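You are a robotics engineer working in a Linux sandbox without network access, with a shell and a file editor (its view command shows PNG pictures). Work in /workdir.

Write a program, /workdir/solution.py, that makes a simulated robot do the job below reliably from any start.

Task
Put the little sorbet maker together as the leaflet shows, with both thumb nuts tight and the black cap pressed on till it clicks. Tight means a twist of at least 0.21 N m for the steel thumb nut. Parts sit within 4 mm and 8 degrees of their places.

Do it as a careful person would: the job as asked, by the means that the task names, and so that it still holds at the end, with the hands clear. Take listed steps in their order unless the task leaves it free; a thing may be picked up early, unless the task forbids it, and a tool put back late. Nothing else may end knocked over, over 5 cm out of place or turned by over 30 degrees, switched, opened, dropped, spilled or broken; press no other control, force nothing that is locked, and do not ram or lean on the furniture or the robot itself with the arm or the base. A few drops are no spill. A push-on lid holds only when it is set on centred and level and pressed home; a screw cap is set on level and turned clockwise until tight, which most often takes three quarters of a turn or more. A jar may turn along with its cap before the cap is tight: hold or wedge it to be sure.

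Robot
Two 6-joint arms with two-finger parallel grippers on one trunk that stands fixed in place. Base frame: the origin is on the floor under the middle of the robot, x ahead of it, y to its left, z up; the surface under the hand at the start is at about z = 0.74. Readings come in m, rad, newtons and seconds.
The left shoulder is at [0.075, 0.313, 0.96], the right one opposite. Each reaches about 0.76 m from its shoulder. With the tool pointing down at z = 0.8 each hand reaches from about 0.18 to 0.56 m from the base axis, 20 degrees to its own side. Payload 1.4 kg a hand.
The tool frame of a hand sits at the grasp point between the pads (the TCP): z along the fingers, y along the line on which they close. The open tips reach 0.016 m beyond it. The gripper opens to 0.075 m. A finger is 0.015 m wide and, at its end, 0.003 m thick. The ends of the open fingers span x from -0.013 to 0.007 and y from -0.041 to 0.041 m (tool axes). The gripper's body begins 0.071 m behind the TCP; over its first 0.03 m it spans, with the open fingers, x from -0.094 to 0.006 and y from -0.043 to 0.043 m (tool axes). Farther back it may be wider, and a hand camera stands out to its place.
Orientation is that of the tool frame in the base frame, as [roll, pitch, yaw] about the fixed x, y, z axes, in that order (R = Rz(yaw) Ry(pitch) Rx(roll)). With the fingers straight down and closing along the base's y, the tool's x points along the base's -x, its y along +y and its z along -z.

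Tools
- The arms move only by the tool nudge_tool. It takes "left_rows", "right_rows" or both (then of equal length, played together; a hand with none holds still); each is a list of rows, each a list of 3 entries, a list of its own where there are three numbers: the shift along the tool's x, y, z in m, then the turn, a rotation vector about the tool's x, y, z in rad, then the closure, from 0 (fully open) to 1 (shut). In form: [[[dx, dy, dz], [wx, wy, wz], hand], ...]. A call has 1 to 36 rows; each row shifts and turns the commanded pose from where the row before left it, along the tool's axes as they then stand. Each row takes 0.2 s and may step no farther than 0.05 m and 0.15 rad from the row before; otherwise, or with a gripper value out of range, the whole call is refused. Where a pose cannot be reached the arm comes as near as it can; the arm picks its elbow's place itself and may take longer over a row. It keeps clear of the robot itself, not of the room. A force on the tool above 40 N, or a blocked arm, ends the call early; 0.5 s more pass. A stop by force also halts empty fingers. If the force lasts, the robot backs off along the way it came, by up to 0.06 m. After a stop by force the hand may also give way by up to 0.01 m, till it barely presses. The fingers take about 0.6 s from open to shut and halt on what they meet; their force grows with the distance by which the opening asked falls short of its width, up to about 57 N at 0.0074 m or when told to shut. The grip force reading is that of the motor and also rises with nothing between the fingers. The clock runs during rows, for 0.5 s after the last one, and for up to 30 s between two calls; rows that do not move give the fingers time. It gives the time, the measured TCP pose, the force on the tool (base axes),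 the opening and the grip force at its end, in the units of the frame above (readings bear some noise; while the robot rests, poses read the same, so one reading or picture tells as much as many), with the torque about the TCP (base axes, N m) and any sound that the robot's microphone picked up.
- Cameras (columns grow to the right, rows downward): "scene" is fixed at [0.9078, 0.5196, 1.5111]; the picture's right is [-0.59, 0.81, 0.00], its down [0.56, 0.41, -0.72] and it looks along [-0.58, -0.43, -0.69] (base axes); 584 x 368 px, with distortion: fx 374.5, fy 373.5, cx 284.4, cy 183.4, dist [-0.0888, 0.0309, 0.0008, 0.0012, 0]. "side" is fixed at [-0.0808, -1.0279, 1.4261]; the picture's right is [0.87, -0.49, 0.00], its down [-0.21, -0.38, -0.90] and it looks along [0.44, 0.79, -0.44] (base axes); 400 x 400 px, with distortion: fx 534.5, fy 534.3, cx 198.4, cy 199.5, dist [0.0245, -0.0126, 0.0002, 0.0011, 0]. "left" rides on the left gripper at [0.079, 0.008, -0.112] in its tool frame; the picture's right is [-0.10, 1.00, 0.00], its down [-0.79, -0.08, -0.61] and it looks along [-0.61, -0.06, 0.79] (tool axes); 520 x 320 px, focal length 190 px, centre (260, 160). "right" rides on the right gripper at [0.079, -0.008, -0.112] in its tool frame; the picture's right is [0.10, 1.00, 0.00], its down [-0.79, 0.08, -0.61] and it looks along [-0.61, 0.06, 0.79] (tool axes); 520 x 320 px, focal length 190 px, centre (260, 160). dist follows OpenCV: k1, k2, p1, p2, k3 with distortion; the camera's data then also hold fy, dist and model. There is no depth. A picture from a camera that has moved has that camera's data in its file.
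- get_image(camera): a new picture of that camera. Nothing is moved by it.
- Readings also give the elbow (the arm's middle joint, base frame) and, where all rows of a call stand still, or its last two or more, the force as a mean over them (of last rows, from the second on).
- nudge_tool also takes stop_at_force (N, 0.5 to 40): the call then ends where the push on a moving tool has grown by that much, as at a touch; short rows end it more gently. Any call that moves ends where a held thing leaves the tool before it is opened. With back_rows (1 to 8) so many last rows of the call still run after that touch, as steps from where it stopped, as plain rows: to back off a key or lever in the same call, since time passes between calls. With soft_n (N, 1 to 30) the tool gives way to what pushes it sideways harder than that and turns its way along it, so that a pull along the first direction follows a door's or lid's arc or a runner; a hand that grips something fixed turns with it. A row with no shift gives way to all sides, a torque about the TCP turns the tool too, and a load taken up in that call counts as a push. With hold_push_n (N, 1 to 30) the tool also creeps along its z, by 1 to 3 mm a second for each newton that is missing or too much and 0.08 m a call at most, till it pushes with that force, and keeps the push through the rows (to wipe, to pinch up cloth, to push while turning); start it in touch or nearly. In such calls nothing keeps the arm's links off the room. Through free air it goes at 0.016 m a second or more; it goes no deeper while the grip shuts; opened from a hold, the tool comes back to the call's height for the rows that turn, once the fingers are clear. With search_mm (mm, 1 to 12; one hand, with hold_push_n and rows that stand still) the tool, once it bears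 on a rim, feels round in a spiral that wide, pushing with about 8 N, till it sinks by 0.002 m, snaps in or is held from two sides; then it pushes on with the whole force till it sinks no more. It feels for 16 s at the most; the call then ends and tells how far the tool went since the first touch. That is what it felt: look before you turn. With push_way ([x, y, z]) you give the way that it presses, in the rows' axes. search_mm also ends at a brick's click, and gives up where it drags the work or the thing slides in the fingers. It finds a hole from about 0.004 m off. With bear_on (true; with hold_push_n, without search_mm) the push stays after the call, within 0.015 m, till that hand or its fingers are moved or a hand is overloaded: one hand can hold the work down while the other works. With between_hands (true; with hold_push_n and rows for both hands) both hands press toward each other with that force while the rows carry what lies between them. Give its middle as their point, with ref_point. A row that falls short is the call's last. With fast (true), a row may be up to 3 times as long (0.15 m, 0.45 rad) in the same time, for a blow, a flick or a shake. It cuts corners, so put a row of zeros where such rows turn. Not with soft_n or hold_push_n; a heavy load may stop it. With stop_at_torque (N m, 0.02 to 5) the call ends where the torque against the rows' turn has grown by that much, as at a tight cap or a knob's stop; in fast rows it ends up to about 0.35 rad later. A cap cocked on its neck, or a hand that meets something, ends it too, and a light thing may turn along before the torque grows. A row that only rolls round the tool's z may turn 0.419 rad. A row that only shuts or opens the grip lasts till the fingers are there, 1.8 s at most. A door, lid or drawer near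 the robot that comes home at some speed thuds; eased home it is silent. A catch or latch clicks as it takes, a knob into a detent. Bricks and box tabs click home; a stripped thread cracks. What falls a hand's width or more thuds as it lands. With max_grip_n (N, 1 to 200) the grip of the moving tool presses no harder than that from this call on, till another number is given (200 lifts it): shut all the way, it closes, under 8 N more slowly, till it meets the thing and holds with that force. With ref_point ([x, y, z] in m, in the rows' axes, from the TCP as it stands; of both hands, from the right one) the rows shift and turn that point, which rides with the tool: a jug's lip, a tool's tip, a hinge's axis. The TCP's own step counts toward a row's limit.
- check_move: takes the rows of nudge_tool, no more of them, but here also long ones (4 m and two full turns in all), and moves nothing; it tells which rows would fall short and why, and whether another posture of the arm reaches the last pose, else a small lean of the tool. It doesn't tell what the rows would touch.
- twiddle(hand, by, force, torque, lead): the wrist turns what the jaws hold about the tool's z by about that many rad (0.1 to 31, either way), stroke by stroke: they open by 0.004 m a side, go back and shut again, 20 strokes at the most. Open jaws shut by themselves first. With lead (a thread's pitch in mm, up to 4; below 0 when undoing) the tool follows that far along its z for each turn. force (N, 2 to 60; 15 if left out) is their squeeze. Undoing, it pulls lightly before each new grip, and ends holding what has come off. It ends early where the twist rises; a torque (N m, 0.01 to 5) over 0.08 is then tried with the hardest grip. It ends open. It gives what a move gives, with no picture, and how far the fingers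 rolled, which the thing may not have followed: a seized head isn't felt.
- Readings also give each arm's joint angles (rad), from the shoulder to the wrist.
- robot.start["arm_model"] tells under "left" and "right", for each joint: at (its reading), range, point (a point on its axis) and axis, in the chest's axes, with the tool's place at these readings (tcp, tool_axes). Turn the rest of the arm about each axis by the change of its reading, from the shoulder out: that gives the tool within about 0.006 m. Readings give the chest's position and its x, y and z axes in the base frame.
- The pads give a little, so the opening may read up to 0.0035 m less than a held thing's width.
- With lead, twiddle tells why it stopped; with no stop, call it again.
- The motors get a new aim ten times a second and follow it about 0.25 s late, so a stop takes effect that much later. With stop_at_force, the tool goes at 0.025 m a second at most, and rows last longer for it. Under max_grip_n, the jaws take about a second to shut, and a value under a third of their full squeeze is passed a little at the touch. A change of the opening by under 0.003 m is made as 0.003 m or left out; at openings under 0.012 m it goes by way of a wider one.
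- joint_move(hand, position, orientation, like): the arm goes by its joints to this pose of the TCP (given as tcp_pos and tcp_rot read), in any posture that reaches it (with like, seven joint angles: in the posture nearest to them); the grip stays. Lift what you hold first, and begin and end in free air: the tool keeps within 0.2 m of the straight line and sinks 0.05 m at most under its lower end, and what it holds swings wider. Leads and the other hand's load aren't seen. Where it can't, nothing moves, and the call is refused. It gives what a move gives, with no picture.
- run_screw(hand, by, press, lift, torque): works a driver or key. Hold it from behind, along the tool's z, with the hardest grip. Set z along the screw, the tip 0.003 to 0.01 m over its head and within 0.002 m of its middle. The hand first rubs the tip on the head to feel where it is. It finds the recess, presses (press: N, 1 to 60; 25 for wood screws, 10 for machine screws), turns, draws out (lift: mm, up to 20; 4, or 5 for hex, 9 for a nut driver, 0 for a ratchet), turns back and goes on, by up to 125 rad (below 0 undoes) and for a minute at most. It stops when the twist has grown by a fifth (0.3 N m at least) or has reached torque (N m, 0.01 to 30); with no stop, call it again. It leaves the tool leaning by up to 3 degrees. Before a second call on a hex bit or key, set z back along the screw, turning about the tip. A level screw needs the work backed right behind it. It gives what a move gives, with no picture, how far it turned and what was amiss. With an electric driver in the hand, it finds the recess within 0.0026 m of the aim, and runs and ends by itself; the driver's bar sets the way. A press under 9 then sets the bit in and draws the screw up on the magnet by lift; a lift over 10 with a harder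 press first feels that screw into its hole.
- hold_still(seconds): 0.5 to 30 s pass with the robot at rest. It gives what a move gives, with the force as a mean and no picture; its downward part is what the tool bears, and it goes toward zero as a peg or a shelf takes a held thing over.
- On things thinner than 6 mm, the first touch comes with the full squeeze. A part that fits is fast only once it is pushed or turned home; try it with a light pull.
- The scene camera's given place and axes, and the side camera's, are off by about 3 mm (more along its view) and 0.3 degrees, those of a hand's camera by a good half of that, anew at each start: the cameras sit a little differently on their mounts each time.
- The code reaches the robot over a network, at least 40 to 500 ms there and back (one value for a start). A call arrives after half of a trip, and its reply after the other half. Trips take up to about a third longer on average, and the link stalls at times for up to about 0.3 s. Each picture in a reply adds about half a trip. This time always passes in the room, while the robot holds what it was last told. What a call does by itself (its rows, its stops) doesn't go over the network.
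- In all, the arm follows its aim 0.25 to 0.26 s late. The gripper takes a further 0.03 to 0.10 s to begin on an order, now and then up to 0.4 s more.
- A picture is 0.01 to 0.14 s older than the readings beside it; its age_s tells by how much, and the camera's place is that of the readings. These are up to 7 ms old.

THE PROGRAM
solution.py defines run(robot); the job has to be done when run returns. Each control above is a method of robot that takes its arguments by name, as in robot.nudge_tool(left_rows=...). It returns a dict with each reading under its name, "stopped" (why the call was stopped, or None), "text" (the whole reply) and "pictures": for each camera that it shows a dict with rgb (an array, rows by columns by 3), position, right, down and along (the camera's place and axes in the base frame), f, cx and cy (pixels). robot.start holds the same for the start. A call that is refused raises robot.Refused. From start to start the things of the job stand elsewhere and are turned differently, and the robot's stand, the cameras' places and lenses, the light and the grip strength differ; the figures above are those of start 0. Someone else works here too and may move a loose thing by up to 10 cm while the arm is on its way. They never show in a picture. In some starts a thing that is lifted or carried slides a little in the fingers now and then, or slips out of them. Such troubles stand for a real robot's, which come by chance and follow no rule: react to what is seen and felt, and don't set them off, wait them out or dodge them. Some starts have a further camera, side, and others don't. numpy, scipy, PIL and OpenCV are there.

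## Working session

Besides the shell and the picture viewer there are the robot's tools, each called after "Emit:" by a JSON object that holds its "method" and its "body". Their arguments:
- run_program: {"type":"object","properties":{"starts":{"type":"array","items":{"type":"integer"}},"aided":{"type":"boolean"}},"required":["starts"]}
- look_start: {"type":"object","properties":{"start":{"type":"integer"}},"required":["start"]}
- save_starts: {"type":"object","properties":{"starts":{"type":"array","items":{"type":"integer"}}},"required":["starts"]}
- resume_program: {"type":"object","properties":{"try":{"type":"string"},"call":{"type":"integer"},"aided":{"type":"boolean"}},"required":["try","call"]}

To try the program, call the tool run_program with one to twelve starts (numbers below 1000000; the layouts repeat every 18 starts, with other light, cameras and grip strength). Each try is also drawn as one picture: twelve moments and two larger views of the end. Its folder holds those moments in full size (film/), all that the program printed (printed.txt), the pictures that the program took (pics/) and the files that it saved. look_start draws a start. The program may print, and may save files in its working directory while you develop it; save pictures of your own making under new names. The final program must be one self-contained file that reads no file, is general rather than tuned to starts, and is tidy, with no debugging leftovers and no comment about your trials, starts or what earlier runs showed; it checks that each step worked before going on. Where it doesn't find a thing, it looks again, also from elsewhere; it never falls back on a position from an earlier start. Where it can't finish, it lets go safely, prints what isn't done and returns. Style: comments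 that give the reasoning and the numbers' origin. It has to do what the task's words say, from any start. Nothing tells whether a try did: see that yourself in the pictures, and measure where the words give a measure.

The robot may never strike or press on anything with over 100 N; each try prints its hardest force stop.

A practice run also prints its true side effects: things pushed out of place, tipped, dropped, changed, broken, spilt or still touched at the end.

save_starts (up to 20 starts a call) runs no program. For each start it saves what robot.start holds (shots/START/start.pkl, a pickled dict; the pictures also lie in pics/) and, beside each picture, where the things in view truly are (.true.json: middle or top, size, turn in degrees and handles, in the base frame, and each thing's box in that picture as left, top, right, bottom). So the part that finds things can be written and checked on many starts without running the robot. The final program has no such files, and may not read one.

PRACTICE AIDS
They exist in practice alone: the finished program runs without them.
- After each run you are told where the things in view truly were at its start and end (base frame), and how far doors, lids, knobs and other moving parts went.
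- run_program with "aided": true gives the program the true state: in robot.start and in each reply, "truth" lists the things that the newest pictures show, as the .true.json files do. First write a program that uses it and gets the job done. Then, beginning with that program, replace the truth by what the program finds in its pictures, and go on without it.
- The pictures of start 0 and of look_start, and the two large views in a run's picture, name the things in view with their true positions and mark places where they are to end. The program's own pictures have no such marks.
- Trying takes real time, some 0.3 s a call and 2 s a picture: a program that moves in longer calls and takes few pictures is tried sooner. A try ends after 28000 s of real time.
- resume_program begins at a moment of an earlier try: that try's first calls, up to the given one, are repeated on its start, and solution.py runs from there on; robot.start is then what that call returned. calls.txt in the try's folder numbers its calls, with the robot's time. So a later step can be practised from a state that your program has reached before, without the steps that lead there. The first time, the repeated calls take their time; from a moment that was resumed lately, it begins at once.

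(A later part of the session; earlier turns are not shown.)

```bash
cd /workdir && cat src/a_math.py src/b_kin.py src/c_arm.py
```

```text
import contextlib
import copy
import functools
import itertools

import cv2
import numpy as np
from scipy import sparse
from scipy.ndimage import maximum_filter1d
from scipy.sparse.csgraph import connected_components
from scipy.spatial import ConvexHull
from scipy.spatial.transform import Rotation

# ----------------------------------------------------------------------------
# Geometry helpers. A pose is a 4x4 matrix; most helpers also take stacks.
# ----------------------------------------------------------------------------
EX, EY, EZ = np.eye(3)
DEG = np.pi / 180
MM = 0.001


def unit(v):
    return v / np.maximum(np.linalg.norm(v, axis=-1, keepdims=True), 1e-12)


def norm(v):
    return np.linalg.norm(v, axis=-1)


def wrap(angle, period=2 * np.pi):
    return (angle + period / 2) % period - period / 2


def shift(*xyz):
    """Pose that shifts by a vector, or by x, y, z."""
    v = np.asarray(xyz[0] if len(xyz) == 1 else xyz, float)
    T = np.broadcast_to(np.eye(4), v.shape[:-1] + (4, 4)).copy()
    T[..., :3, 3] = v
    return T


def spin(axis, angle):
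    """Pose that turns about the coordinate axis 0, 1 or 2."""
    angle = np.asarray(angle, float)
    T = np.broadcast_to(np.eye(4), angle.shape + (4, 4)).copy()
    i, j = (axis + 1) % 3, (axis + 2) % 3
    T[..., i, i] = T[..., j, j] = np.cos(angle)
    T[..., j, i] = np.sin(angle)
    T[..., i, j] = -np.sin(angle)
    return T


def make_pose(position, R):
    T = shift(position)
    T[..., :3, :3] = R
    return T


def inv(T):
    R = np.swapaxes(T[..., :3, :3], -1, -2)
    return make_pose(-(R @ T[..., :3, 3:])[..., 0], R)


def apply(T, points):
    return points @ np.swapaxes(T[..., :3, :3], -1, -2) + (T[..., None, :3, 3] if T.ndim > 2 else T[:3, 3])


def moved(T, step):
    """T shifted by step[:3] and turned about its own origin by step[3:] (base axes)."""
    return make_pose(T[:3, 3] + step[:3], Rotation.from_rotvec(step[3:]).as_matrix() @ T[:3, :3])


def difference(A, B):
    """The step for which moved(B, step) is A."""
    return np.r_[A[:3, 3] - B[:3, 3], Rotation.from_matrix(A[:3, :3] @ B[:3, :3].T).as_rotvec()]


def carried(lever):
    """How a step of a pose shifts and turns another that is fixed to it, lever away (6x6)."""
    return np.block([[np.eye(3), np.cross(np.eye(3), lever).T], [np.zeros((3, 3)), np.eye(3)]])


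def heading(T):
    """Turn about the vertical of a pose that stands about upright."""
    return np.arctan2(T[1, 0] - T[0, 1], T[0, 0] + T[1, 1])


def tilt(T):
    return np.arccos(np.clip(T[2, 2], -1, 1))


def upright(position, yaw=0.0):
    return shift(position) @ spin(2, yaw)


def line(A, B, step=0.01, turn=0.05):
    """Poses on the straight way from A (left out) to B."""
    d = difference(B, A)
    n = max(1, int(np.ceil(max(norm(d[:3]) / step, norm(d[3:]) / turn))))
    return np.array([moved(A, d * i / n) for i in range(1, n + 1)])


def grid(reach, step):
    """Points round zero, as far as reach (one number for each axis) and step apart."""
    axes = [np.arange(-(r // step), r // step + 1) * step for r in np.asarray(reach) + 1e-9]
    return np.stack(np.meshgrid(*axes), -1).reshape(-1, len(axes))


class Trouble(Exception):
    """A step did not work; the text says what was seen or felt."""


# ----------------------------------------------------------------------------
# Kinematics. Lengths and ranges are those of robot.start["arm_model"]. Both
# arms use the same joint signs here: swing, shoulder, elbow, wrist pitch, wrist
# yaw and roll, all zero with the upper arm upright and the tool pointing ahead.
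# ----------------------------------------------------------------------------
SHOULDER = {"left": np.array([0.06, 0.3, 0.96]), "right": np.array([0.06, -0.3, 0.96])}
LINKS = np.array([[0, 0, 0], [0.02, 0, 0], [0, 0, 0.264], [0.245, 0, 0.06], [0.074, 0, 0], [0, 0, 0]])
JOINT_AXES = [2, 1, 1, 1, 2, 0]
FLANGE_TO_TCP = shift(0.1663, 0, -0.044) @ spin(1, np.pi / 2)
# The elbow's lower end is where the arm is almost straight, not its stop.
Q_MIN = np.array([-2.0, -1.53, -1.15, -1.535, -1.535, -2.059])
Q_MAX = np.array([2.0, 2.05, 1.48, 1.535, 1.535, 2.059])
# Rough masses of the links after the shoulder (kg), only to shape the sag.
LINK_MASS = np.array([1.47, 0.98, 0.47, 0.40, 0.70])
GRAVITY = -9.81 * EZ
NO_LOAD = np.zeros(4)       # a load is its centre in the tool frame and its mass


def joint_frames(side, q):
    """The frames after each joint and, last, the TCP's: shape (..., 7, 4, 4)."""
    T, frames = shift(SHOULDER[side]), []
    for j in range(6):
        T = T @ shift(LINKS[j]) @ spin(JOINT_AXES[j], q[..., j])
        frames.append(T)
    return np.stack(frames + [T @ FLANGE_TO_TCP], -3)


def forward(side, q):
    return joint_frames(side, q)[..., 6, :, :]


def jacobian(frames, point):
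    """Shift of a point on the hand and turn of the hand for each joint (6x6)."""
    axes = frames[range(6), :3, JOINT_AXES]
    return np.vstack([np.cross(axes, point - frames[:6, :3, 3]).T, axes.T])


def inverse(side, T):
    """Joint angles with the elbow up; NaN where the pose is too far away."""
    F = T @ inv(FLANGE_TO_TCP)
    wrist = F[..., :3, 3] - SHOULDER[side]
    swing = np.arctan2(wrist[..., 1], wrist[..., 0])
    R = spin(2, -swing) @ F
    pitch = wrap(np.arctan2(-R[..., 2, 0], R[..., 0, 0]) - 1.2) + 1.2
    yaw = np.arcsin(np.clip(R[..., 1, 0], -1, 1))
    roll = np.arctan2(-R[..., 1, 2], R[..., 1, 1])
    x = np.hypot(wrist[..., 0], wrist[..., 1]) - LINKS[1, 0] - LINKS[4, 0] * np.cos(pitch)
    z = wrist[..., 2] + LINKS[4, 0] * np.sin(pitch)
    upper, fore = LINKS[2, 2], norm(LINKS[3])
    with np.errstate(invalid="ignore"):
        bend = np.arccos((x * x + z * z - upper ** 2 - fore ** 2) / (2 * upper * fore))
    shoulder = np.arctan2(x, z) - np.arctan2(fore * np.sin(bend), upper + fore * np.cos(bend))
    elbow = bend - np.arctan2(LINKS[3, 0], LINKS[3, 2])
    return np.stack([swing, shoulder, elbow, pitch - shoulder - elbow, yaw, roll], -1)


def joint_room(q):
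    """Distance to the nearest joint limit (rad); below zero out of reach."""
    return np.nan_to_num(np.minimum(q - Q_MIN, Q_MAX - q), nan=-1).min(-1)


def gravity_torque(frames, load=NO_LOAD, link_mass=LINK_MASS):
    """Torque of the links' weight and of a load on each joint."""
    origins = frames[..., :3, 3]
    hand = apply(frames[..., 6, :, :], np.array([[-0.04, 0, -0.09], load[:3]]))
    centres = np.concatenate([(origins[..., 1:5, :] + origins[..., 2:6, :]) / 2, hand], -2)
    masses = np.r_[link_mass, load[3]]
    torques = []
    for j, first in enumerate([0, 0, 1, 2, 3, 4]):
        moment = masses[first:] @ (centres[..., first:, :] - origins[..., j, None, :])
        torques.append((frames[..., j, :3, JOINT_AXES[j]] * np.cross(moment, GRAVITY)).sum(-1))
    return np.stack(torques, -1)


# ----------------------------------------------------------------------------
# One arm: its readings, its calibration and the rows that move it.
# ----------------------------------------------------------------------------
# How far a moving joint trails its command, and half the play of its gear
# (rad); both measured by moving single joints to and fro under the camera.
FRICTION_LAG = np.array([5.0, 10.0, 10.0, 8.0, 7.5, 5.0]) * 1e-3
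GEAR_PLAY = np.array([2.8, 0.65, 0.3, 0.2, 0.8, 0.8]) * 1e-3
# The joints' springiness (N m/rad), from how far they sag under the parts' weights.
STIFFNESS = np.array([80, 80, 80, 10, 10, 10])
# Half the play that the arm's own weight takes up, and the torque (N m) that it needs for that.
WEIGHT_PLAY = np.array([0, 5.0, 0, 2.0, 1.6, 0]) * 1e-3
PLAY_TORQUE = np.array([1, 0.3, 1, 0.08, 0.08, 1])
# Unknowns of the calibration: joint offsets, sag per N m, the place of the arm's foot and that of the camera
# on its mount. Their expected values and spreads are from fits to some thousand pictures in all postures.
OFFSET, SAG, FOOT, MOUNT = (slice(6 * i, 6 * i + 6) for i in range(4))
ERROR_MEAN = np.r_[[0, 0, -1, 0, 0, 0], [0, 0.8, 1.05, 4.2, 10.5, 45], [3, 0, -1, 0, -17, 0], [0] * 6] * 1e-3
ERROR_SPREAD = np.r_[[7, 7, 7, 45, 25, 50], [0.001, 0.15, 0.4, 0.5, 1, 10], [11, 3, 3, 3, 6, 3],
                     [1.6, 1.6, 1.6, 2, 2, 6]] * 1e-3
FULL_OPENING = 0.075


def camera_pose(picture):
    u, _, vt = np.linalg.svd(np.array([picture[axis] for axis in ("right", "down", "along")]).T)
    return make_pose(picture["position"], u @ vt)


def camera_mount(side):
    """The hand camera's pose in the tool frame, as the readings have it."""
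    sign = 1 if side == "left" else -1
    R = Rotation.from_euler("xyz", [-37.77, 0, 90 + sign * 5.6], degrees=True).as_matrix()
    return make_pose([0.079, sign * 0.0077, -0.1124], R)


class Arm:
    def __init__(self, robot, side):
        self.robot, self.side = robot, side
        self.errors = ERROR_MEAN.copy()
        self.way = np.zeros(6)      # each joint's last direction of travel, -1 to 1
        self.play = np.zeros(6)     # where each gear stands in its play, -1 to 1
        self.bias = np.zeros(6)     # command less reading, apart from friction
        self.skew = np.zeros(6)     # the camera's reading less the tool's, which is constant in the base frame
        self.closure, self.load = 0.0, NO_LOAD
        self.held = self.grip = None    # the body in the fingers, and its pose in the tool frame
        self.read(robot.start)
        self.aim = forward(side, self.q)    # the commanded pose, which no reading tells
        self.goal = self.q.copy()           # the joint angles that the command should give

    def read(self, reply):
        side = self.side
        R = Rotation.from_euler("xyz", reply[side + "_tcp_rot"]).as_matrix()
        self.q = inverse(side, make_pose(reply[side + "_tcp_pos"], R))
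        self.opening = reply[side + "_opening"]
        self.force = np.array(reply[side + "_ft_force"])
        self.torque = np.array(reply[side + "_ft_torque"])
        self.reply = reply
        extra = [l for l in reply.get('text', '').split('\n') if l and not l.startswith(('t:', 'left', 'right', 'chest'))]  #dbg
        if reply is not self.robot.start and (extra or reply['stopped']): print('   >>', reply['t'], reply['stopped'], extra, [k for k in reply if not k.startswith(('left', 'right', 'chest', 'stopped', 'text', 't', 'pictures', 'real'))])  #dbg

    def angles(self, camera):
        """The joint readings that go with a reading of the camera's pose, which is less noisy than the tool's."""
        return inverse(self.side, moved(camera, -self.skew) @ inv(camera_mount(self.side)))

    def true_frames(self, q, play):
        """Joint frames with the calibration's corrections applied."""
        e = self.errors
        torque = gravity_torque(joint_frames(self.side, q))
        frames = joint_frames(self.side, q + e[OFFSET] + e[SAG] * torque - GEAR_PLAY * play
                              + WEIGHT_PLAY * np.tanh(torque / PLAY_TORQUE))
        foot = shift(SHOULDER[self.side])
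        return moved(foot, e[FOOT]) @ inv(foot) @ frames

    def mount(self):
        return moved(camera_mount(self.side), self.errors[MOUNT])

    @property
    def frames(self):
        return self.true_frames(self.q, self.play)

    @property
    def pose(self):
        """Where the TCP truly is."""
        return self.frames[6]

    @property
    def target(self):
        """Where the TCP was last sent."""
        return self.true_frames(self.goal, self.play)[6]

    def solve(self, T, play=0.0):
        """The joint readings at which the TCP truly is at T; NaN out of reach."""
        q = inverse(self.side, T)
        for _ in range(3):
            q = inverse(self.side, forward(self.side, q) @ inv(self.true_frames(q, play)[..., 6, :, :]) @ T)
        return q

    def command(self, q, push=0.0):
        """The pose to ask for, so that the joints come to rest at q and push with these torques."""
        # The robot makes up for the weight of its links, but not for what the hand holds.
        torque = push - gravity_torque(joint_frames(self.side, q), self.load, np.zeros(5))
        return forward(self.side, np.clip(q + self.bias + FRICTION_LAG * self.way + torque / STIFFNESS, Q_MIN, Q_MAX))

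    def rows(self, path, push=0.0):
        """Rows that lead the joints through path."""
        rows = []
        for q, pushing in zip(path, np.broadcast_to(push, (len(path), 6))):
            change = q - self.goal
            self.way = np.clip(self.way + change / 0.003, -1, 1)
            self.play = np.clip(self.play + change / GEAR_PLAY, -1, 1)
            self.goal = q
            for aim in line(self.aim, self.command(q, pushing), 0.048, 0.145):
                # The robot rounds the rows; rounded here already, they add up to a known pose.
                step = difference(inv(self.aim) @ aim, np.eye(4))
                step = np.r_[step[:3].round(4), step[3:].round(3)]
                rows.append([step[:3].tolist(), step[3:].tolist(), float(self.closure)])
                self.aim = self.aim @ moved(np.eye(4), step)
        return rows

    def play_rows(self, rows, **options):
        """Returns why the rows were stopped early, if they were."""
        for first in range(0, len(rows), 36):
            self.read(self.robot.nudge_tool(**{self.side + "_rows": rows[first:first + 36]}, **options))
            if stopped := self.reply["stopped"]:
                self.relax()
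                return stopped
        return None

    def follow(self, path, push=0.0, **options):
        """Play a joint path, 0.2 s a point."""
        return self.play_rows(self.rows(path, push), **options)

    def relax(self):
        """Command the hand to where it is; after a stop the robot has changed the command in a way of its own."""
        self.freeze()
        self.aim = self.command(self.goal)
        self.resync()

    def pushing(self, point, force):
        """The joint torques that push with force at a point of the tool frame."""
        return force @ jacobian(self.frames, apply(self.pose, point))[:3]

    def learn(self):
        """In free air, take a little of what the joints still miss into the next commands; most of it is chance."""
        self.bias += 0.1 * np.clip(self.goal - self.q, -0.015, 0.015)

    def resync(self):
        """Make sure of the commanded pose: unlike the rows, joint_move takes it as a whole."""
        angles = Rotation.from_matrix(self.aim[:3, :3]).as_euler("xyz")
        with contextlib.suppress(self.robot.Refused):
            self.read(self.robot.joint_move(hand=self.side, position=self.aim[:3, 3].tolist(),
                                            orientation=angles.tolist(), like=self.reply[self.side + "_joint angles"]))

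    def glide(self, corners, pace=0.13):
        """Straight joint moves from corner to corner, each begun and ended gently."""
        path = [self.goal]
        for q in corners:
            n = int(np.ceil(np.abs(q - path[-1]).max() / pace)) + 3
            speeds = np.minimum(np.minimum(np.arange(n) + 0.7, np.arange(n)[::-1] + 0.3) / 2.5, 1)
            path += list(path[-1] + np.outer(np.cumsum(speeds) / speeds.sum(), q - path[-1]))
        return self.follow(path[1:])

    def freeze(self):
        """Command the joints to where they are, so that friction holds those that are not moved next."""
        self.goal, self.way = self.q.copy(), np.zeros(6)

    def straight(self, T, step=0.008):
        """The joint path on which the TCP goes straight from its target to T."""
        path = self.solve(line(self.target, T, step, 6 * step), self.play)
        if joint_room(path).min() < 0:
            raise Trouble("a straight move is out of reach")
        return path
```

```bash
cd /workdir && cat src/d_view.py src/e_shape.py
```

```text
# ----------------------------------------------------------------------------
# Pictures of the hand cameras, and the calibration of the arms from them.
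# ----------------------------------------------------------------------------
# A finger in slices from its tip: z, from x, to x, thickness (tool frame, mm).
FINGER = np.array([[16, -5, 1, 3], [0, -14, 7, 7], [-55, -64, 13, 25], [-69, -94, 13, 27]]) * MM


def gripper_corners(opening):
    """Corners of the two fingers and of the gripper's body (tool frame)."""
    finger = np.array([[x, opening / 2 + y, z] for z, *xs, thick in FINGER for x in xs for y in (0, thick)])
    body = np.array(list(itertools.product([-0.094, 0.01], [-0.043, 0.043], [-0.069, -0.105])))
    return [finger, finger * [1, -1, 1], body]


GREEN, RED, BLACK = range(3)
# What the calibration leaves unexplained in a picture's pose (m, rad): in its own postures, and in far other ones.
VIEW_SPREAD = np.array([0.4 * MM] * 3 + [0.0008] * 3)
LOOSE_VIEW = np.array([2.5 * MM] * 3 + [0.008] * 3)


class View:
    """A picture of a hand's camera, with the state of the arm when it was taken."""

    def __init__(self, arm, picture):
        self.arm, self.rgb, self.f = arm, picture["rgb"], picture["f"]
        # Array indices count from the middle of the first pixel.
        self.centre = np.array([picture["cx"], picture["cy"]]) - 0.5
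        self.reading = camera_pose(picture)
        self.skew = difference(self.reading, forward(arm.side, arm.q) @ camera_mount(arm.side))
        self.q, self.play, self.opening = arm.angles(self.reading), arm.play.copy(), arm.opening
        self.rest = np.zeros(6)
        self.place(self.rest)
        self.spread, self.blockers = VIEW_SPREAD, []
        self.clear = cv2.erode(self.free_mask(4), np.ones((5, 5)), borderValue=0)
        # Lightness and colour; the colour counts extra, as green on grey differs in little else.
        smooth = cv2.GaussianBlur(self.rgb.astype(np.float32), (0, 0), 0.6)
        self.colour = cv2.cvtColor(smooth, cv2.COLOR_RGB2YCrCb) * np.float32([1, 1.5, 1.5])
        # How green, red and black each pixel is, up to 255. Wood has under 2.2 times as much red as green.
        r, g, b = np.moveaxis(smooth, 2, 0)
        tints = 14 * (g - r) / (r + g + 20) - 0.7, 8 * (r - 2.2 * g) / (r + g + b + 20) - 0.25, 2.5 - smooth.max(2) / 35
        self.tints = np.uint8(255 * np.clip(np.dstack(tints), 0, 1))
        self.faint = 5.0        # step in colour per pixel at which an edge counts half
        self.field = cv2.GaussianBlur(edge_field(self.colour, self.faint) * (self.clear > 0)[..., None], (0, 0), 0.8)

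    def place(self, rest):
        """Set the camera's pose from the calibration and a small rest beyond it."""
        self.frames = self.arm.true_frames(self.q, self.play)
        self.camera = moved(self.frames[6] @ self.arm.mount(), rest)
        self.tool = self.camera @ inv(self.arm.mount())

    def set_camera(self, camera):
        self.rest = difference(camera, self.frames[6] @ self.arm.mount())
        self.place(self.rest)

    def by_errors(self):
        """Derivative of the camera's pose by the arm's calibration unknowns."""
        position, R = self.camera[:3, 3], self.tool[:3, :3]
        joints = jacobian(self.frames, position)
        foot = carried(position - SHOULDER[self.arm.side])
        return np.hstack([joints, joints * gravity_torque(self.frames), foot, np.kron(np.eye(2), R)])

    def project(self, points):
        """Pixels and depths of points in the base frame."""
        c = (points - self.camera[:3, 3]) @ self.camera[:3, :3]
        return c[..., :2] / np.maximum(c[..., 2:], 1e-3) * self.f + self.centre, c[..., 2]

    def rays(self, pixels):
        c = np.concatenate([(pixels - self.centre) / self.f, np.ones(pixels.shape[:-1] + (1,))], -1)
        return unit(c @ self.camera[:3, :3].T)

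    def by_point(self, points):
        """Derivative of the pixels by the points: shape (n, 2, 3)."""
        R = self.camera[:3, :3]
        c = (points - self.camera[:3, 3]) @ R
        z = np.maximum(c[:, 2], 1e-3)[:, None, None]
        return self.f / z * (R.T[None, :2] - c[:, :2, None] / z * R[:, 2])

    def free_mask(self, margin):
        """Nonzero where the hand's own gripper does not cover the picture."""
        mask = np.full(self.rgb.shape[:2], 255, np.uint8)
        for corners in gripper_corners(self.opening):
            pixels = self.project(apply(self.tool, corners))[0]
            cv2.fillConvexPoly(mask, cv2.convexHull(np.round(pixels).astype(np.int32)), 0)
        mask[280:, 150:370] = 0     # the wrist behind the body
        return cv2.erode(mask, cv2.getStructuringElement(cv2.MORPH_ELLIPSE, (2 * margin + 1,) * 2))


def find_features(view):
    sift = cv2.SIFT_create(1500, contrastThreshold=0.02, enable_precise_upscale=True)
    keys, codes = sift.detectAndCompute(cv2.cvtColor(view.rgb, cv2.COLOR_RGB2GRAY), view.free_mask(9))
    return np.array([key.pt for key in keys]), np.sqrt(codes / codes.sum(1, keepdims=True))


def match_features(a, b, features_a, features_b, gate):
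    """Index pairs of like features whose rays pass each other within gate (rad)."""
    (pixels_a, codes_a), (pixels_b, codes_b) = features_a, features_b
    rays_a, rays_b = a.rays(pixels_a), b.rays(pixels_b)
    base = unit(b.camera[:3, 3] - a.camera[:3, 3])
    possible = ((np.abs(unit(np.cross(base, rays_a)) @ rays_b.T) < gate) & (rays_a @ rays_b.T > 0.5)
                & ((rays_a @ base)[:, None] - rays_b @ base > -gate))
    cost = np.where(possible, 2 - 2 * codes_a @ codes_b.T, 4)
    best, second = np.partition(cost, 1, axis=1)[:, :2].T
    partner = cost.argmin(1)
    i = np.flatnonzero((best < 0.64 * second) & (best < 0.22) & (cost.argmin(0)[partner] == np.arange(len(cost))))
    j = partner[i]
    if gate > 0.05:
        # While the poses are still degrees off, the pairs must agree among themselves.
        if len(i) < 15:
            return i[:0], j[:0]
        _, agree = cv2.findEssentialMat((pixels_a[i] - a.centre) / a.f, (pixels_b[j] - b.centre) / b.f, np.eye(3),
                                        cv2.USAC_ACCURATE, 0.999, 0.8 / a.f)
        keep = agree[:, 0] > 0 if agree is not None and agree.sum() >= 12 else np.zeros(len(i), bool)
        i, j = i[keep], j[keep]
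    return i, j


def feature_tracks(views, features, gate):
    """Features that show the same point: view index, point index and pixel of each."""
    starts = np.cumsum([0] + [len(pixels) for pixels, _ in features])
    links = [np.zeros((0, 2), int)]
    for m, n in itertools.combinations(range(len(views)), 2):
        if views[m].camera[:3, 2] @ views[n].camera[:3, 2] > 0.4:
            i, j = match_features(views[m], views[n], features[m], features[n], gate)
            links.append(np.c_[i + starts[m], j + starts[n]])
    links = np.vstack(links)
    graph = sparse.coo_matrix((np.ones(len(links)), links.T), shape=(starts[-1],) * 2)
    count, point = connected_components(graph, directed=False)
    view = np.repeat(np.arange(len(views)), np.diff(starts))
    size = np.bincount(point)
    distinct = np.bincount(np.unique(point * len(views) + view) // len(views), minlength=count)
    keep = (size[point] >= 2) & (distinct[point] == size[point])
    return view[keep], np.unique(point[keep], return_inverse=True)[1], np.vstack([f[0] for f in features])[keep]


def feature_equations(views, tracks, scale):
    """Normal equations for the cameras' poses, the points triangulated and taken out."""
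    view, point, pixels = tracks
    count = point.max() + 1
    origin = np.array([v.camera[:3, 3] for v in views])[view]

    def per_point(values):
        total = np.zeros((count,) + values.shape[1:])
        np.add.at(total, point, values)
        return total

    rays, miss, by_point = np.zeros((len(view), 3)), np.zeros((len(view), 2)), np.zeros((len(view), 2, 3))
    for k, v in enumerate(views):
        rays[view == k] = v.rays(pixels[view == k])
    across = np.eye(3) - rays[:, :, None] * rays[:, None]
    points = np.linalg.solve(per_point(across) + 1e-7 * np.eye(3), per_point(across @ origin[..., None]))[..., 0]
    depth = np.zeros(len(view))
    for repeat in range(3):
        for k, v in enumerate(views):
            own = view == k
            seen, depth[own] = v.project(points[point[own]])
            miss[own], by_point[own] = seen - pixels[own], v.by_point(points[point[own]])
        in_front = per_point(1.0 * ((depth < 0.08) | (depth > 20)))[point] == 0
        weight = in_front / (1 + (miss ** 2).sum(1) / scale ** 2) ** 2 / 0.3 ** 2
        weighted = np.swapaxes(by_point, 1, 2) * weight[:, None, None]
        spread = np.linalg.inv(per_point(weighted @ by_point) + 0.01 * np.eye(3))
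        step = -(spread @ per_point(weighted @ miss[..., None]))[..., 0]
        if repeat < 2:
            points += step
    miss += (by_point @ step[point][..., None])[..., 0]
    by_camera = np.concatenate([-by_point, np.cross(by_point, (points[point] - origin)[:, None])], 2)
    weighted = np.swapaxes(by_camera, 1, 2) * weight[:, None, None]
    coupling = np.zeros((len(views), 6, count, 3))
    coupling[view, :, point, :] = weighted @ by_point
    coupling = coupling.reshape(-1, count, 3)
    H = -np.einsum("apj,pjk->apk", coupling, spread).reshape(len(coupling), -1) @ coupling.reshape(len(coupling), -1).T
    g = np.zeros(6 * len(views))
    for k in range(len(views)):
        own, block = view == k, slice(6 * k, 6 * k + 6)
        H[block, block] += (weighted[own] @ by_camera[own]).sum(0)
        g[block] = (weighted[own] @ miss[own][..., None]).sum(0)[:, 0]
    return H, g


# The spread of a body's pose when it stands on the table.
STANDING = np.array([0.05, 0.05, 0.5 * MM, 0.003, 0.003, 0.5])


def adjust(arms, views, H, g, bodies=()):
    """One step of the arms' error models, from normal equations for the cameras and for bodies on the table."""
    size, count = len(ERROR_MEAN) * len(arms), len(views)
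    A = np.hstack([np.zeros((len(g), size)), np.eye(len(g))])
    for k, view in enumerate(views):
        first = len(ERROR_MEAN) * arms.index(view.arm)
        A[6 * k:6 * k + 6, first:first + len(ERROR_MEAN)] = view.by_errors()
    standing = [difference(b.pose, upright([*b.position[:2], TABLE], heading(b.pose))) for b in bodies]
    off = np.concatenate([arm.errors - ERROR_MEAN for arm in arms] + [view.rest for view in views] + standing)
    stiffness = np.concatenate([ERROR_SPREAD] * len(arms) + [VIEW_SPREAD] * count + [STANDING] * len(bodies)) ** -2
    step = -np.linalg.solve(A.T @ H @ A + np.diag(stiffness), A.T @ g + stiffness * off)
    for arm, change in zip(arms, np.split(step[:size], len(arms))):
        arm.errors = arm.errors + change
    changes = step[size:].reshape(-1, 6)
    for view, change in zip(views, changes):
        view.rest = view.rest + change
        view.place(view.rest)
    for body, change in zip(bodies, changes[count:]):
        body.pose = moved(body.pose, change)


def calibrate(arms, views):
    """Fit both arms' error models to the features that the pictures share; returns these."""
    for arm in arms:
        arm.skew = np.mean([view.skew for view in views if view.arm is arm], 0)
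    for view in views:
        view.q = view.arm.angles(view.reading)
        view.place(view.rest)
    features = [find_features(view) for view in views]
    # The first matches allow for the 6 degrees by which the readings may be off.
    for gate, scales in ((0.14, (8, 6, 4, 3, 2, 1.5, 1, 1)), (0.008, (1, 0.8, 0.8, 0.8))):
        tracks = feature_tracks(views, features, gate)
        if len(tracks[0]) < 50:
            raise Trouble("the pictures show too little to calibrate the arms")
        for scale in scales:
            adjust(arms, views, *feature_equations(views, tracks, scale))
    return tracks


def level(arms, views, tracks, bodies):
    """Calibrate on, with bodies that stand on the table; that also makes the table level, at its nominal height."""
    for reach in (2, 1.5, 1, 1):
        # The shapes are a few tenths of a millimetre off all over, so their many edges count less.
        H, g = (0.03 * part for part in edge_equations(views, bodies, (), reach))
        by_features, pull = feature_equations(views, tracks, 0.8)
        H[:len(pull), :len(pull)] += by_features
        g[:len(pull)] += pull
        adjust(arms, views, H, g, bodies)

# ----------------------------------------------------------------------------
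# Shapes: the edges that a picture should show of a thing, and what it hides.
# ----------------------------------------------------------------------------
class Shape:
    """A thing made of turned and prismatic pieces; sizes are given in mm."""

    def __init__(self, name, spacing=1.5, folds=0):
        self.name, self.spacing = name, spacing * MM
        self.folds = folds      # how often it looks the same in a full turn; 0 if it is round
        self.points, self.tangents = np.zeros((0, 3)), np.zeros((0, 3))
        self.walls, self.discs, self.blocks, self.pinches, self.spots = [], [], [], [], {}
        self.low, self.high = np.full(3, np.inf), np.full(3, -np.inf)

    def add(self, points, tangents):
        self.points = np.vstack([self.points, points])
        self.tangents = np.vstack([self.tangents, np.broadcast_to(tangents, points.shape)])
        return self.cover(points)

    def cover(self, points):
        self.low, self.high = np.minimum(self.low, points.min(0)), np.maximum(self.high, points.max(0))
        return self

    @property
    def middle(self):
        return (self.low + self.high) / 2

    def shares(self, length):
        n = max(2, round(length / self.spacing))
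        return (np.arange(n) + 0.5) / n

    def edge(self, a, b):
        a, b = np.array(a) * MM, np.array(b) * MM
        return self.add(a + np.outer(self.shares(norm(b - a)), b - a), unit(b - a))

    def outline(self, corners, z):
        for a, b in zip(corners, np.roll(corners, -1, 0)):
            self.edge([*a, z], [*b, z])
        return self

    def circle(self, radius, z, at=(0, 0)):
        angle = 2 * np.pi * self.shares(2 * np.pi * radius * MM)
        ring = np.c_[np.cos(angle), np.sin(angle), 0 * angle]
        return self.add((radius * ring + [*at, z]) * MM, np.cross(EZ, ring))

    def turned(self, profile, at=(0, 0), smooth=()):
        """A piece turned about z from (radius, z) points; smooth ones show no edge."""
        for i, (radius, z) in enumerate(profile):
            if radius > 0 and i not in smooth:
                self.circle(radius, z, at)
        for (r0, z0), (r1, z1) in itertools.pairwise(np.array(profile) * MM):
            (self.discs if z0 == z1 else self.walls).append((np.array([*at, 0]) * MM, r0, z0, r1, z1))
        return self

    def prism(self, corners, z0, z1):
        self.outline(corners, z0).outline(corners, z1)
        for corner in corners:
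            self.edge([*corner, z0], [*corner, z1])
        return self.block(np.array([[*corner, z] for corner in corners for z in (z0, z1)]) * MM)

    def box(self, x, y, z):
        return self.prism(rectangle(x, y), *z)

    def block(self, corners):
        """A convex piece (m) that hides things but adds no edges."""
        self.blocks.append(np.unique(ConvexHull(corners).equations.round(6), axis=0))
        return self.cover(corners)

    def slab(self, x, y, z):
        return self.block(np.array(list(itertools.product(x, y, z))) * MM)

    def paint(self, tint, spots):
        """Spots inside the thing that show this tint from every side."""
        self.spots[tint] = np.array(spots) * MM
        return self

    def skin(self):
        """Points about a centimetre apart on the edges and round walls."""
        ring = np.array([[np.cos(a), np.sin(a), 0] for a in np.arange(0, 360, 15) * DEG])
        points = np.vstack([self.points] + [at + (r0 + (r1 - r0) * s) * ring + (z0 + (z1 - z0) * s) * EZ
                                            for at, r0, z0, r1, z1 in self.walls for s in np.linspace(0, 1, 10)])
        return points[np.unique(np.floor(points / 0.012), axis=0, return_index=True)[1]]

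    def pinch(self, centre, axes, width, cost=0.0):
        """A place to grip: its middle, the lines on which the fingers may close there, and its width."""
        for axis in np.atleast_2d(axes):
            self.pinches.append((np.array(centre) * MM, axis, width * MM, cost))
        return self

    def edges_from(self, eye):
        """Sharp edges and the outlines of round walls as seen from eye (own frame)."""
        points, tangents = [self.points], [self.tangents]
        for at, r0, z0, r1, z1 in self.walls:
            x, y, z = eye - at
            share = (r0 + (r1 - r0) * (z - z0) / (z1 - z0)) / np.hypot(x, y)
            if z1 > z0 and abs(share) < 1:
                for angle in np.arctan2(y, x) + np.arccos(share) * np.array([-1, 1]):
                    out = np.array([np.cos(angle), np.sin(angle), 0])
                    a, b = at + r0 * out + z0 * EZ, at + r1 * out + z1 * EZ
                    points.append(a + np.outer(self.shares(norm(b - a)), b - a))
                    tangents.append(np.broadcast_to(unit(b - a), points[-1].shape))
        return np.vstack(points), np.vstack(tangents)

    def hides(self, eye, points):
        """Which points lie behind this shape as seen from eye (own frame)."""
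        ray = points - eye
        end = 1 - 1.2 * MM / norm(ray)      # a point on the surface does not hide itself
        hidden = np.zeros(len(points), bool)
        with np.errstate(divide="ignore", invalid="ignore"):
            for at, r0, z0, r1, z1 in self.walls:
                e, slope = eye - at, (r1 - r0) / (z1 - z0)
                radius = r0 + slope * (e[2] - z0)
                a = ray[:, 0] ** 2 + ray[:, 1] ** 2 - (slope * ray[:, 2]) ** 2
                b = ray[:, :2] @ e[:2] - radius * slope * ray[:, 2]
                root = np.sqrt(b * b - a * (e[:2] @ e[:2] - radius ** 2))
                for t in ((-b - root) / a, (-b + root) / a):
                    z = e[2] + t * ray[:, 2]
                    hidden |= (t > 0) & (t < end) & ((z - z0) * (z - z1) < 0)
            for at, r0, z, r1, _ in self.discs:
                t = (z - eye[2]) / ray[:, 2]
                radius = norm((eye - at + t[:, None] * ray)[:, :2])
                hidden |= (t > 0) & (t < end) & ((radius - r0) * (radius - r1) < 0)
            for faces in self.blocks:
                speed = ray @ faces[:, :3].T
                t = -(faces[:, :3] @ eye + faces[:, 3] + 0.1 * MM) / speed
                hidden |= np.where(speed < 0, t, 0).max(1) < np.minimum(np.where(speed >= 0, t, 1).min(1), end)
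        return hidden

    def distance(self, points):
        """Distance of points (own frame) from the surface; below zero inside a block."""
        least = np.full(len(points), np.inf)
        for at, r0, z0, r1, z1 in self.walls + self.discs:
            r, z = np.hypot(points[:, 0] - at[0], points[:, 1] - at[1]) - r0, points[:, 2] - z0
            t = np.clip((r * (r1 - r0) + z * (z1 - z0)) / ((r1 - r0) ** 2 + (z1 - z0) ** 2), 0, 1)
            least = np.minimum(least, np.hypot(r - t * (r1 - r0), z - t * (z1 - z0)))
        for faces in self.blocks:
            least = np.minimum(least, (faces[:, :3] @ points.T + faces[:, 3:]).max(0))
        return least


def rectangle(x, y):
    """Corners from two ranges; a single number is a width about zero."""
    (x0, x1), (y0, y1) = ((-v / 2, v / 2) if np.isscalar(v) else v for v in (x, y))
    return np.array([[x0, y0], [x1, y0], [x1, y1], [x0, y1]])


def hexagon(across_flats):
    angle = np.arange(6) * 60 * DEG
    return across_flats / np.sqrt(3) * np.c_[np.cos(angle), np.sin(angle)]


class Body:
    """A shape at a pose.

    For a fit it also has the pose at which it is expected (in the frame of its base, if it rides
    on one) and the spread (m, rad; base axes) that it may have about that.
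    """

    def __init__(self, shape, pose, spread=None, expected=None, base=None):
        self.shape, self.pose, self.spread = shape, pose, spread
        self.expected, self.base = pose if expected is None else expected, base
        self.score = self.seen = 0.0

    @property
    def position(self):
        return self.pose[:3, 3]


def in_sight(view, points, bodies):
    """Which points are in the picture and hidden neither by bodies nor by a hand."""
    pixels, depth = view.project(points)
    keep = (depth > 0.02) & (sample(view.clear, pixels) > 252)
    eye = view.camera[:3, 3]
    rays = unit(points - eye)
    for body in [*bodies, *view.blockers]:
        # Only rays that pass through the ball round a body need the exact test.
        middle = apply(body.pose, body.shape.middle) - eye
        near = keep & (middle @ middle - np.maximum(rays @ middle, 0) ** 2 < norm(body.shape.high - body.shape.low) ** 2 / 4)
        if near.any():
            back = inv(body.pose)
            keep[near] = ~body.shape.hides(apply(back, eye), apply(back, points[near]))
    return keep


def visible_edges(view, body, others):
    """Edge points of body in sight: points, pixels, normals in the picture, weights."""
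    points, tangents = body.shape.edges_from(apply(inv(body.pose), view.camera[:3, 3]))
    points, tangents = apply(body.pose, points), tangents @ body.pose[:3, :3].T
    keep = in_sight(view, points, [body, *others])
    points, pixels = points[keep], view.project(points[keep])[0]
    along = (view.by_point(points) @ tangents[keep][..., None])[..., 0]
    # Points that crowd in the picture tell no more than one every 3 pixels would.
    weights = np.minimum(norm(along) * body.shape.spacing / 3, 1)
    return points, pixels, unit(along)[:, ::-1] * [1, -1], weights


def sample(image, pixels):
    """Bilinear look-up; zero outside the picture."""
    flat = pixels.reshape(-1, 2).astype(np.float32)
    grid = np.pad(flat, ((0, -len(flat) % 1024 or 1024), (0, 0))).reshape(-1, 1024, 2)
    values = cv2.remap(image, grid, None, cv2.INTER_LINEAR)
    return values.reshape(-1, *image.shape[2:])[:len(flat)].reshape(pixels.shape[:-1] + image.shape[2:])
```

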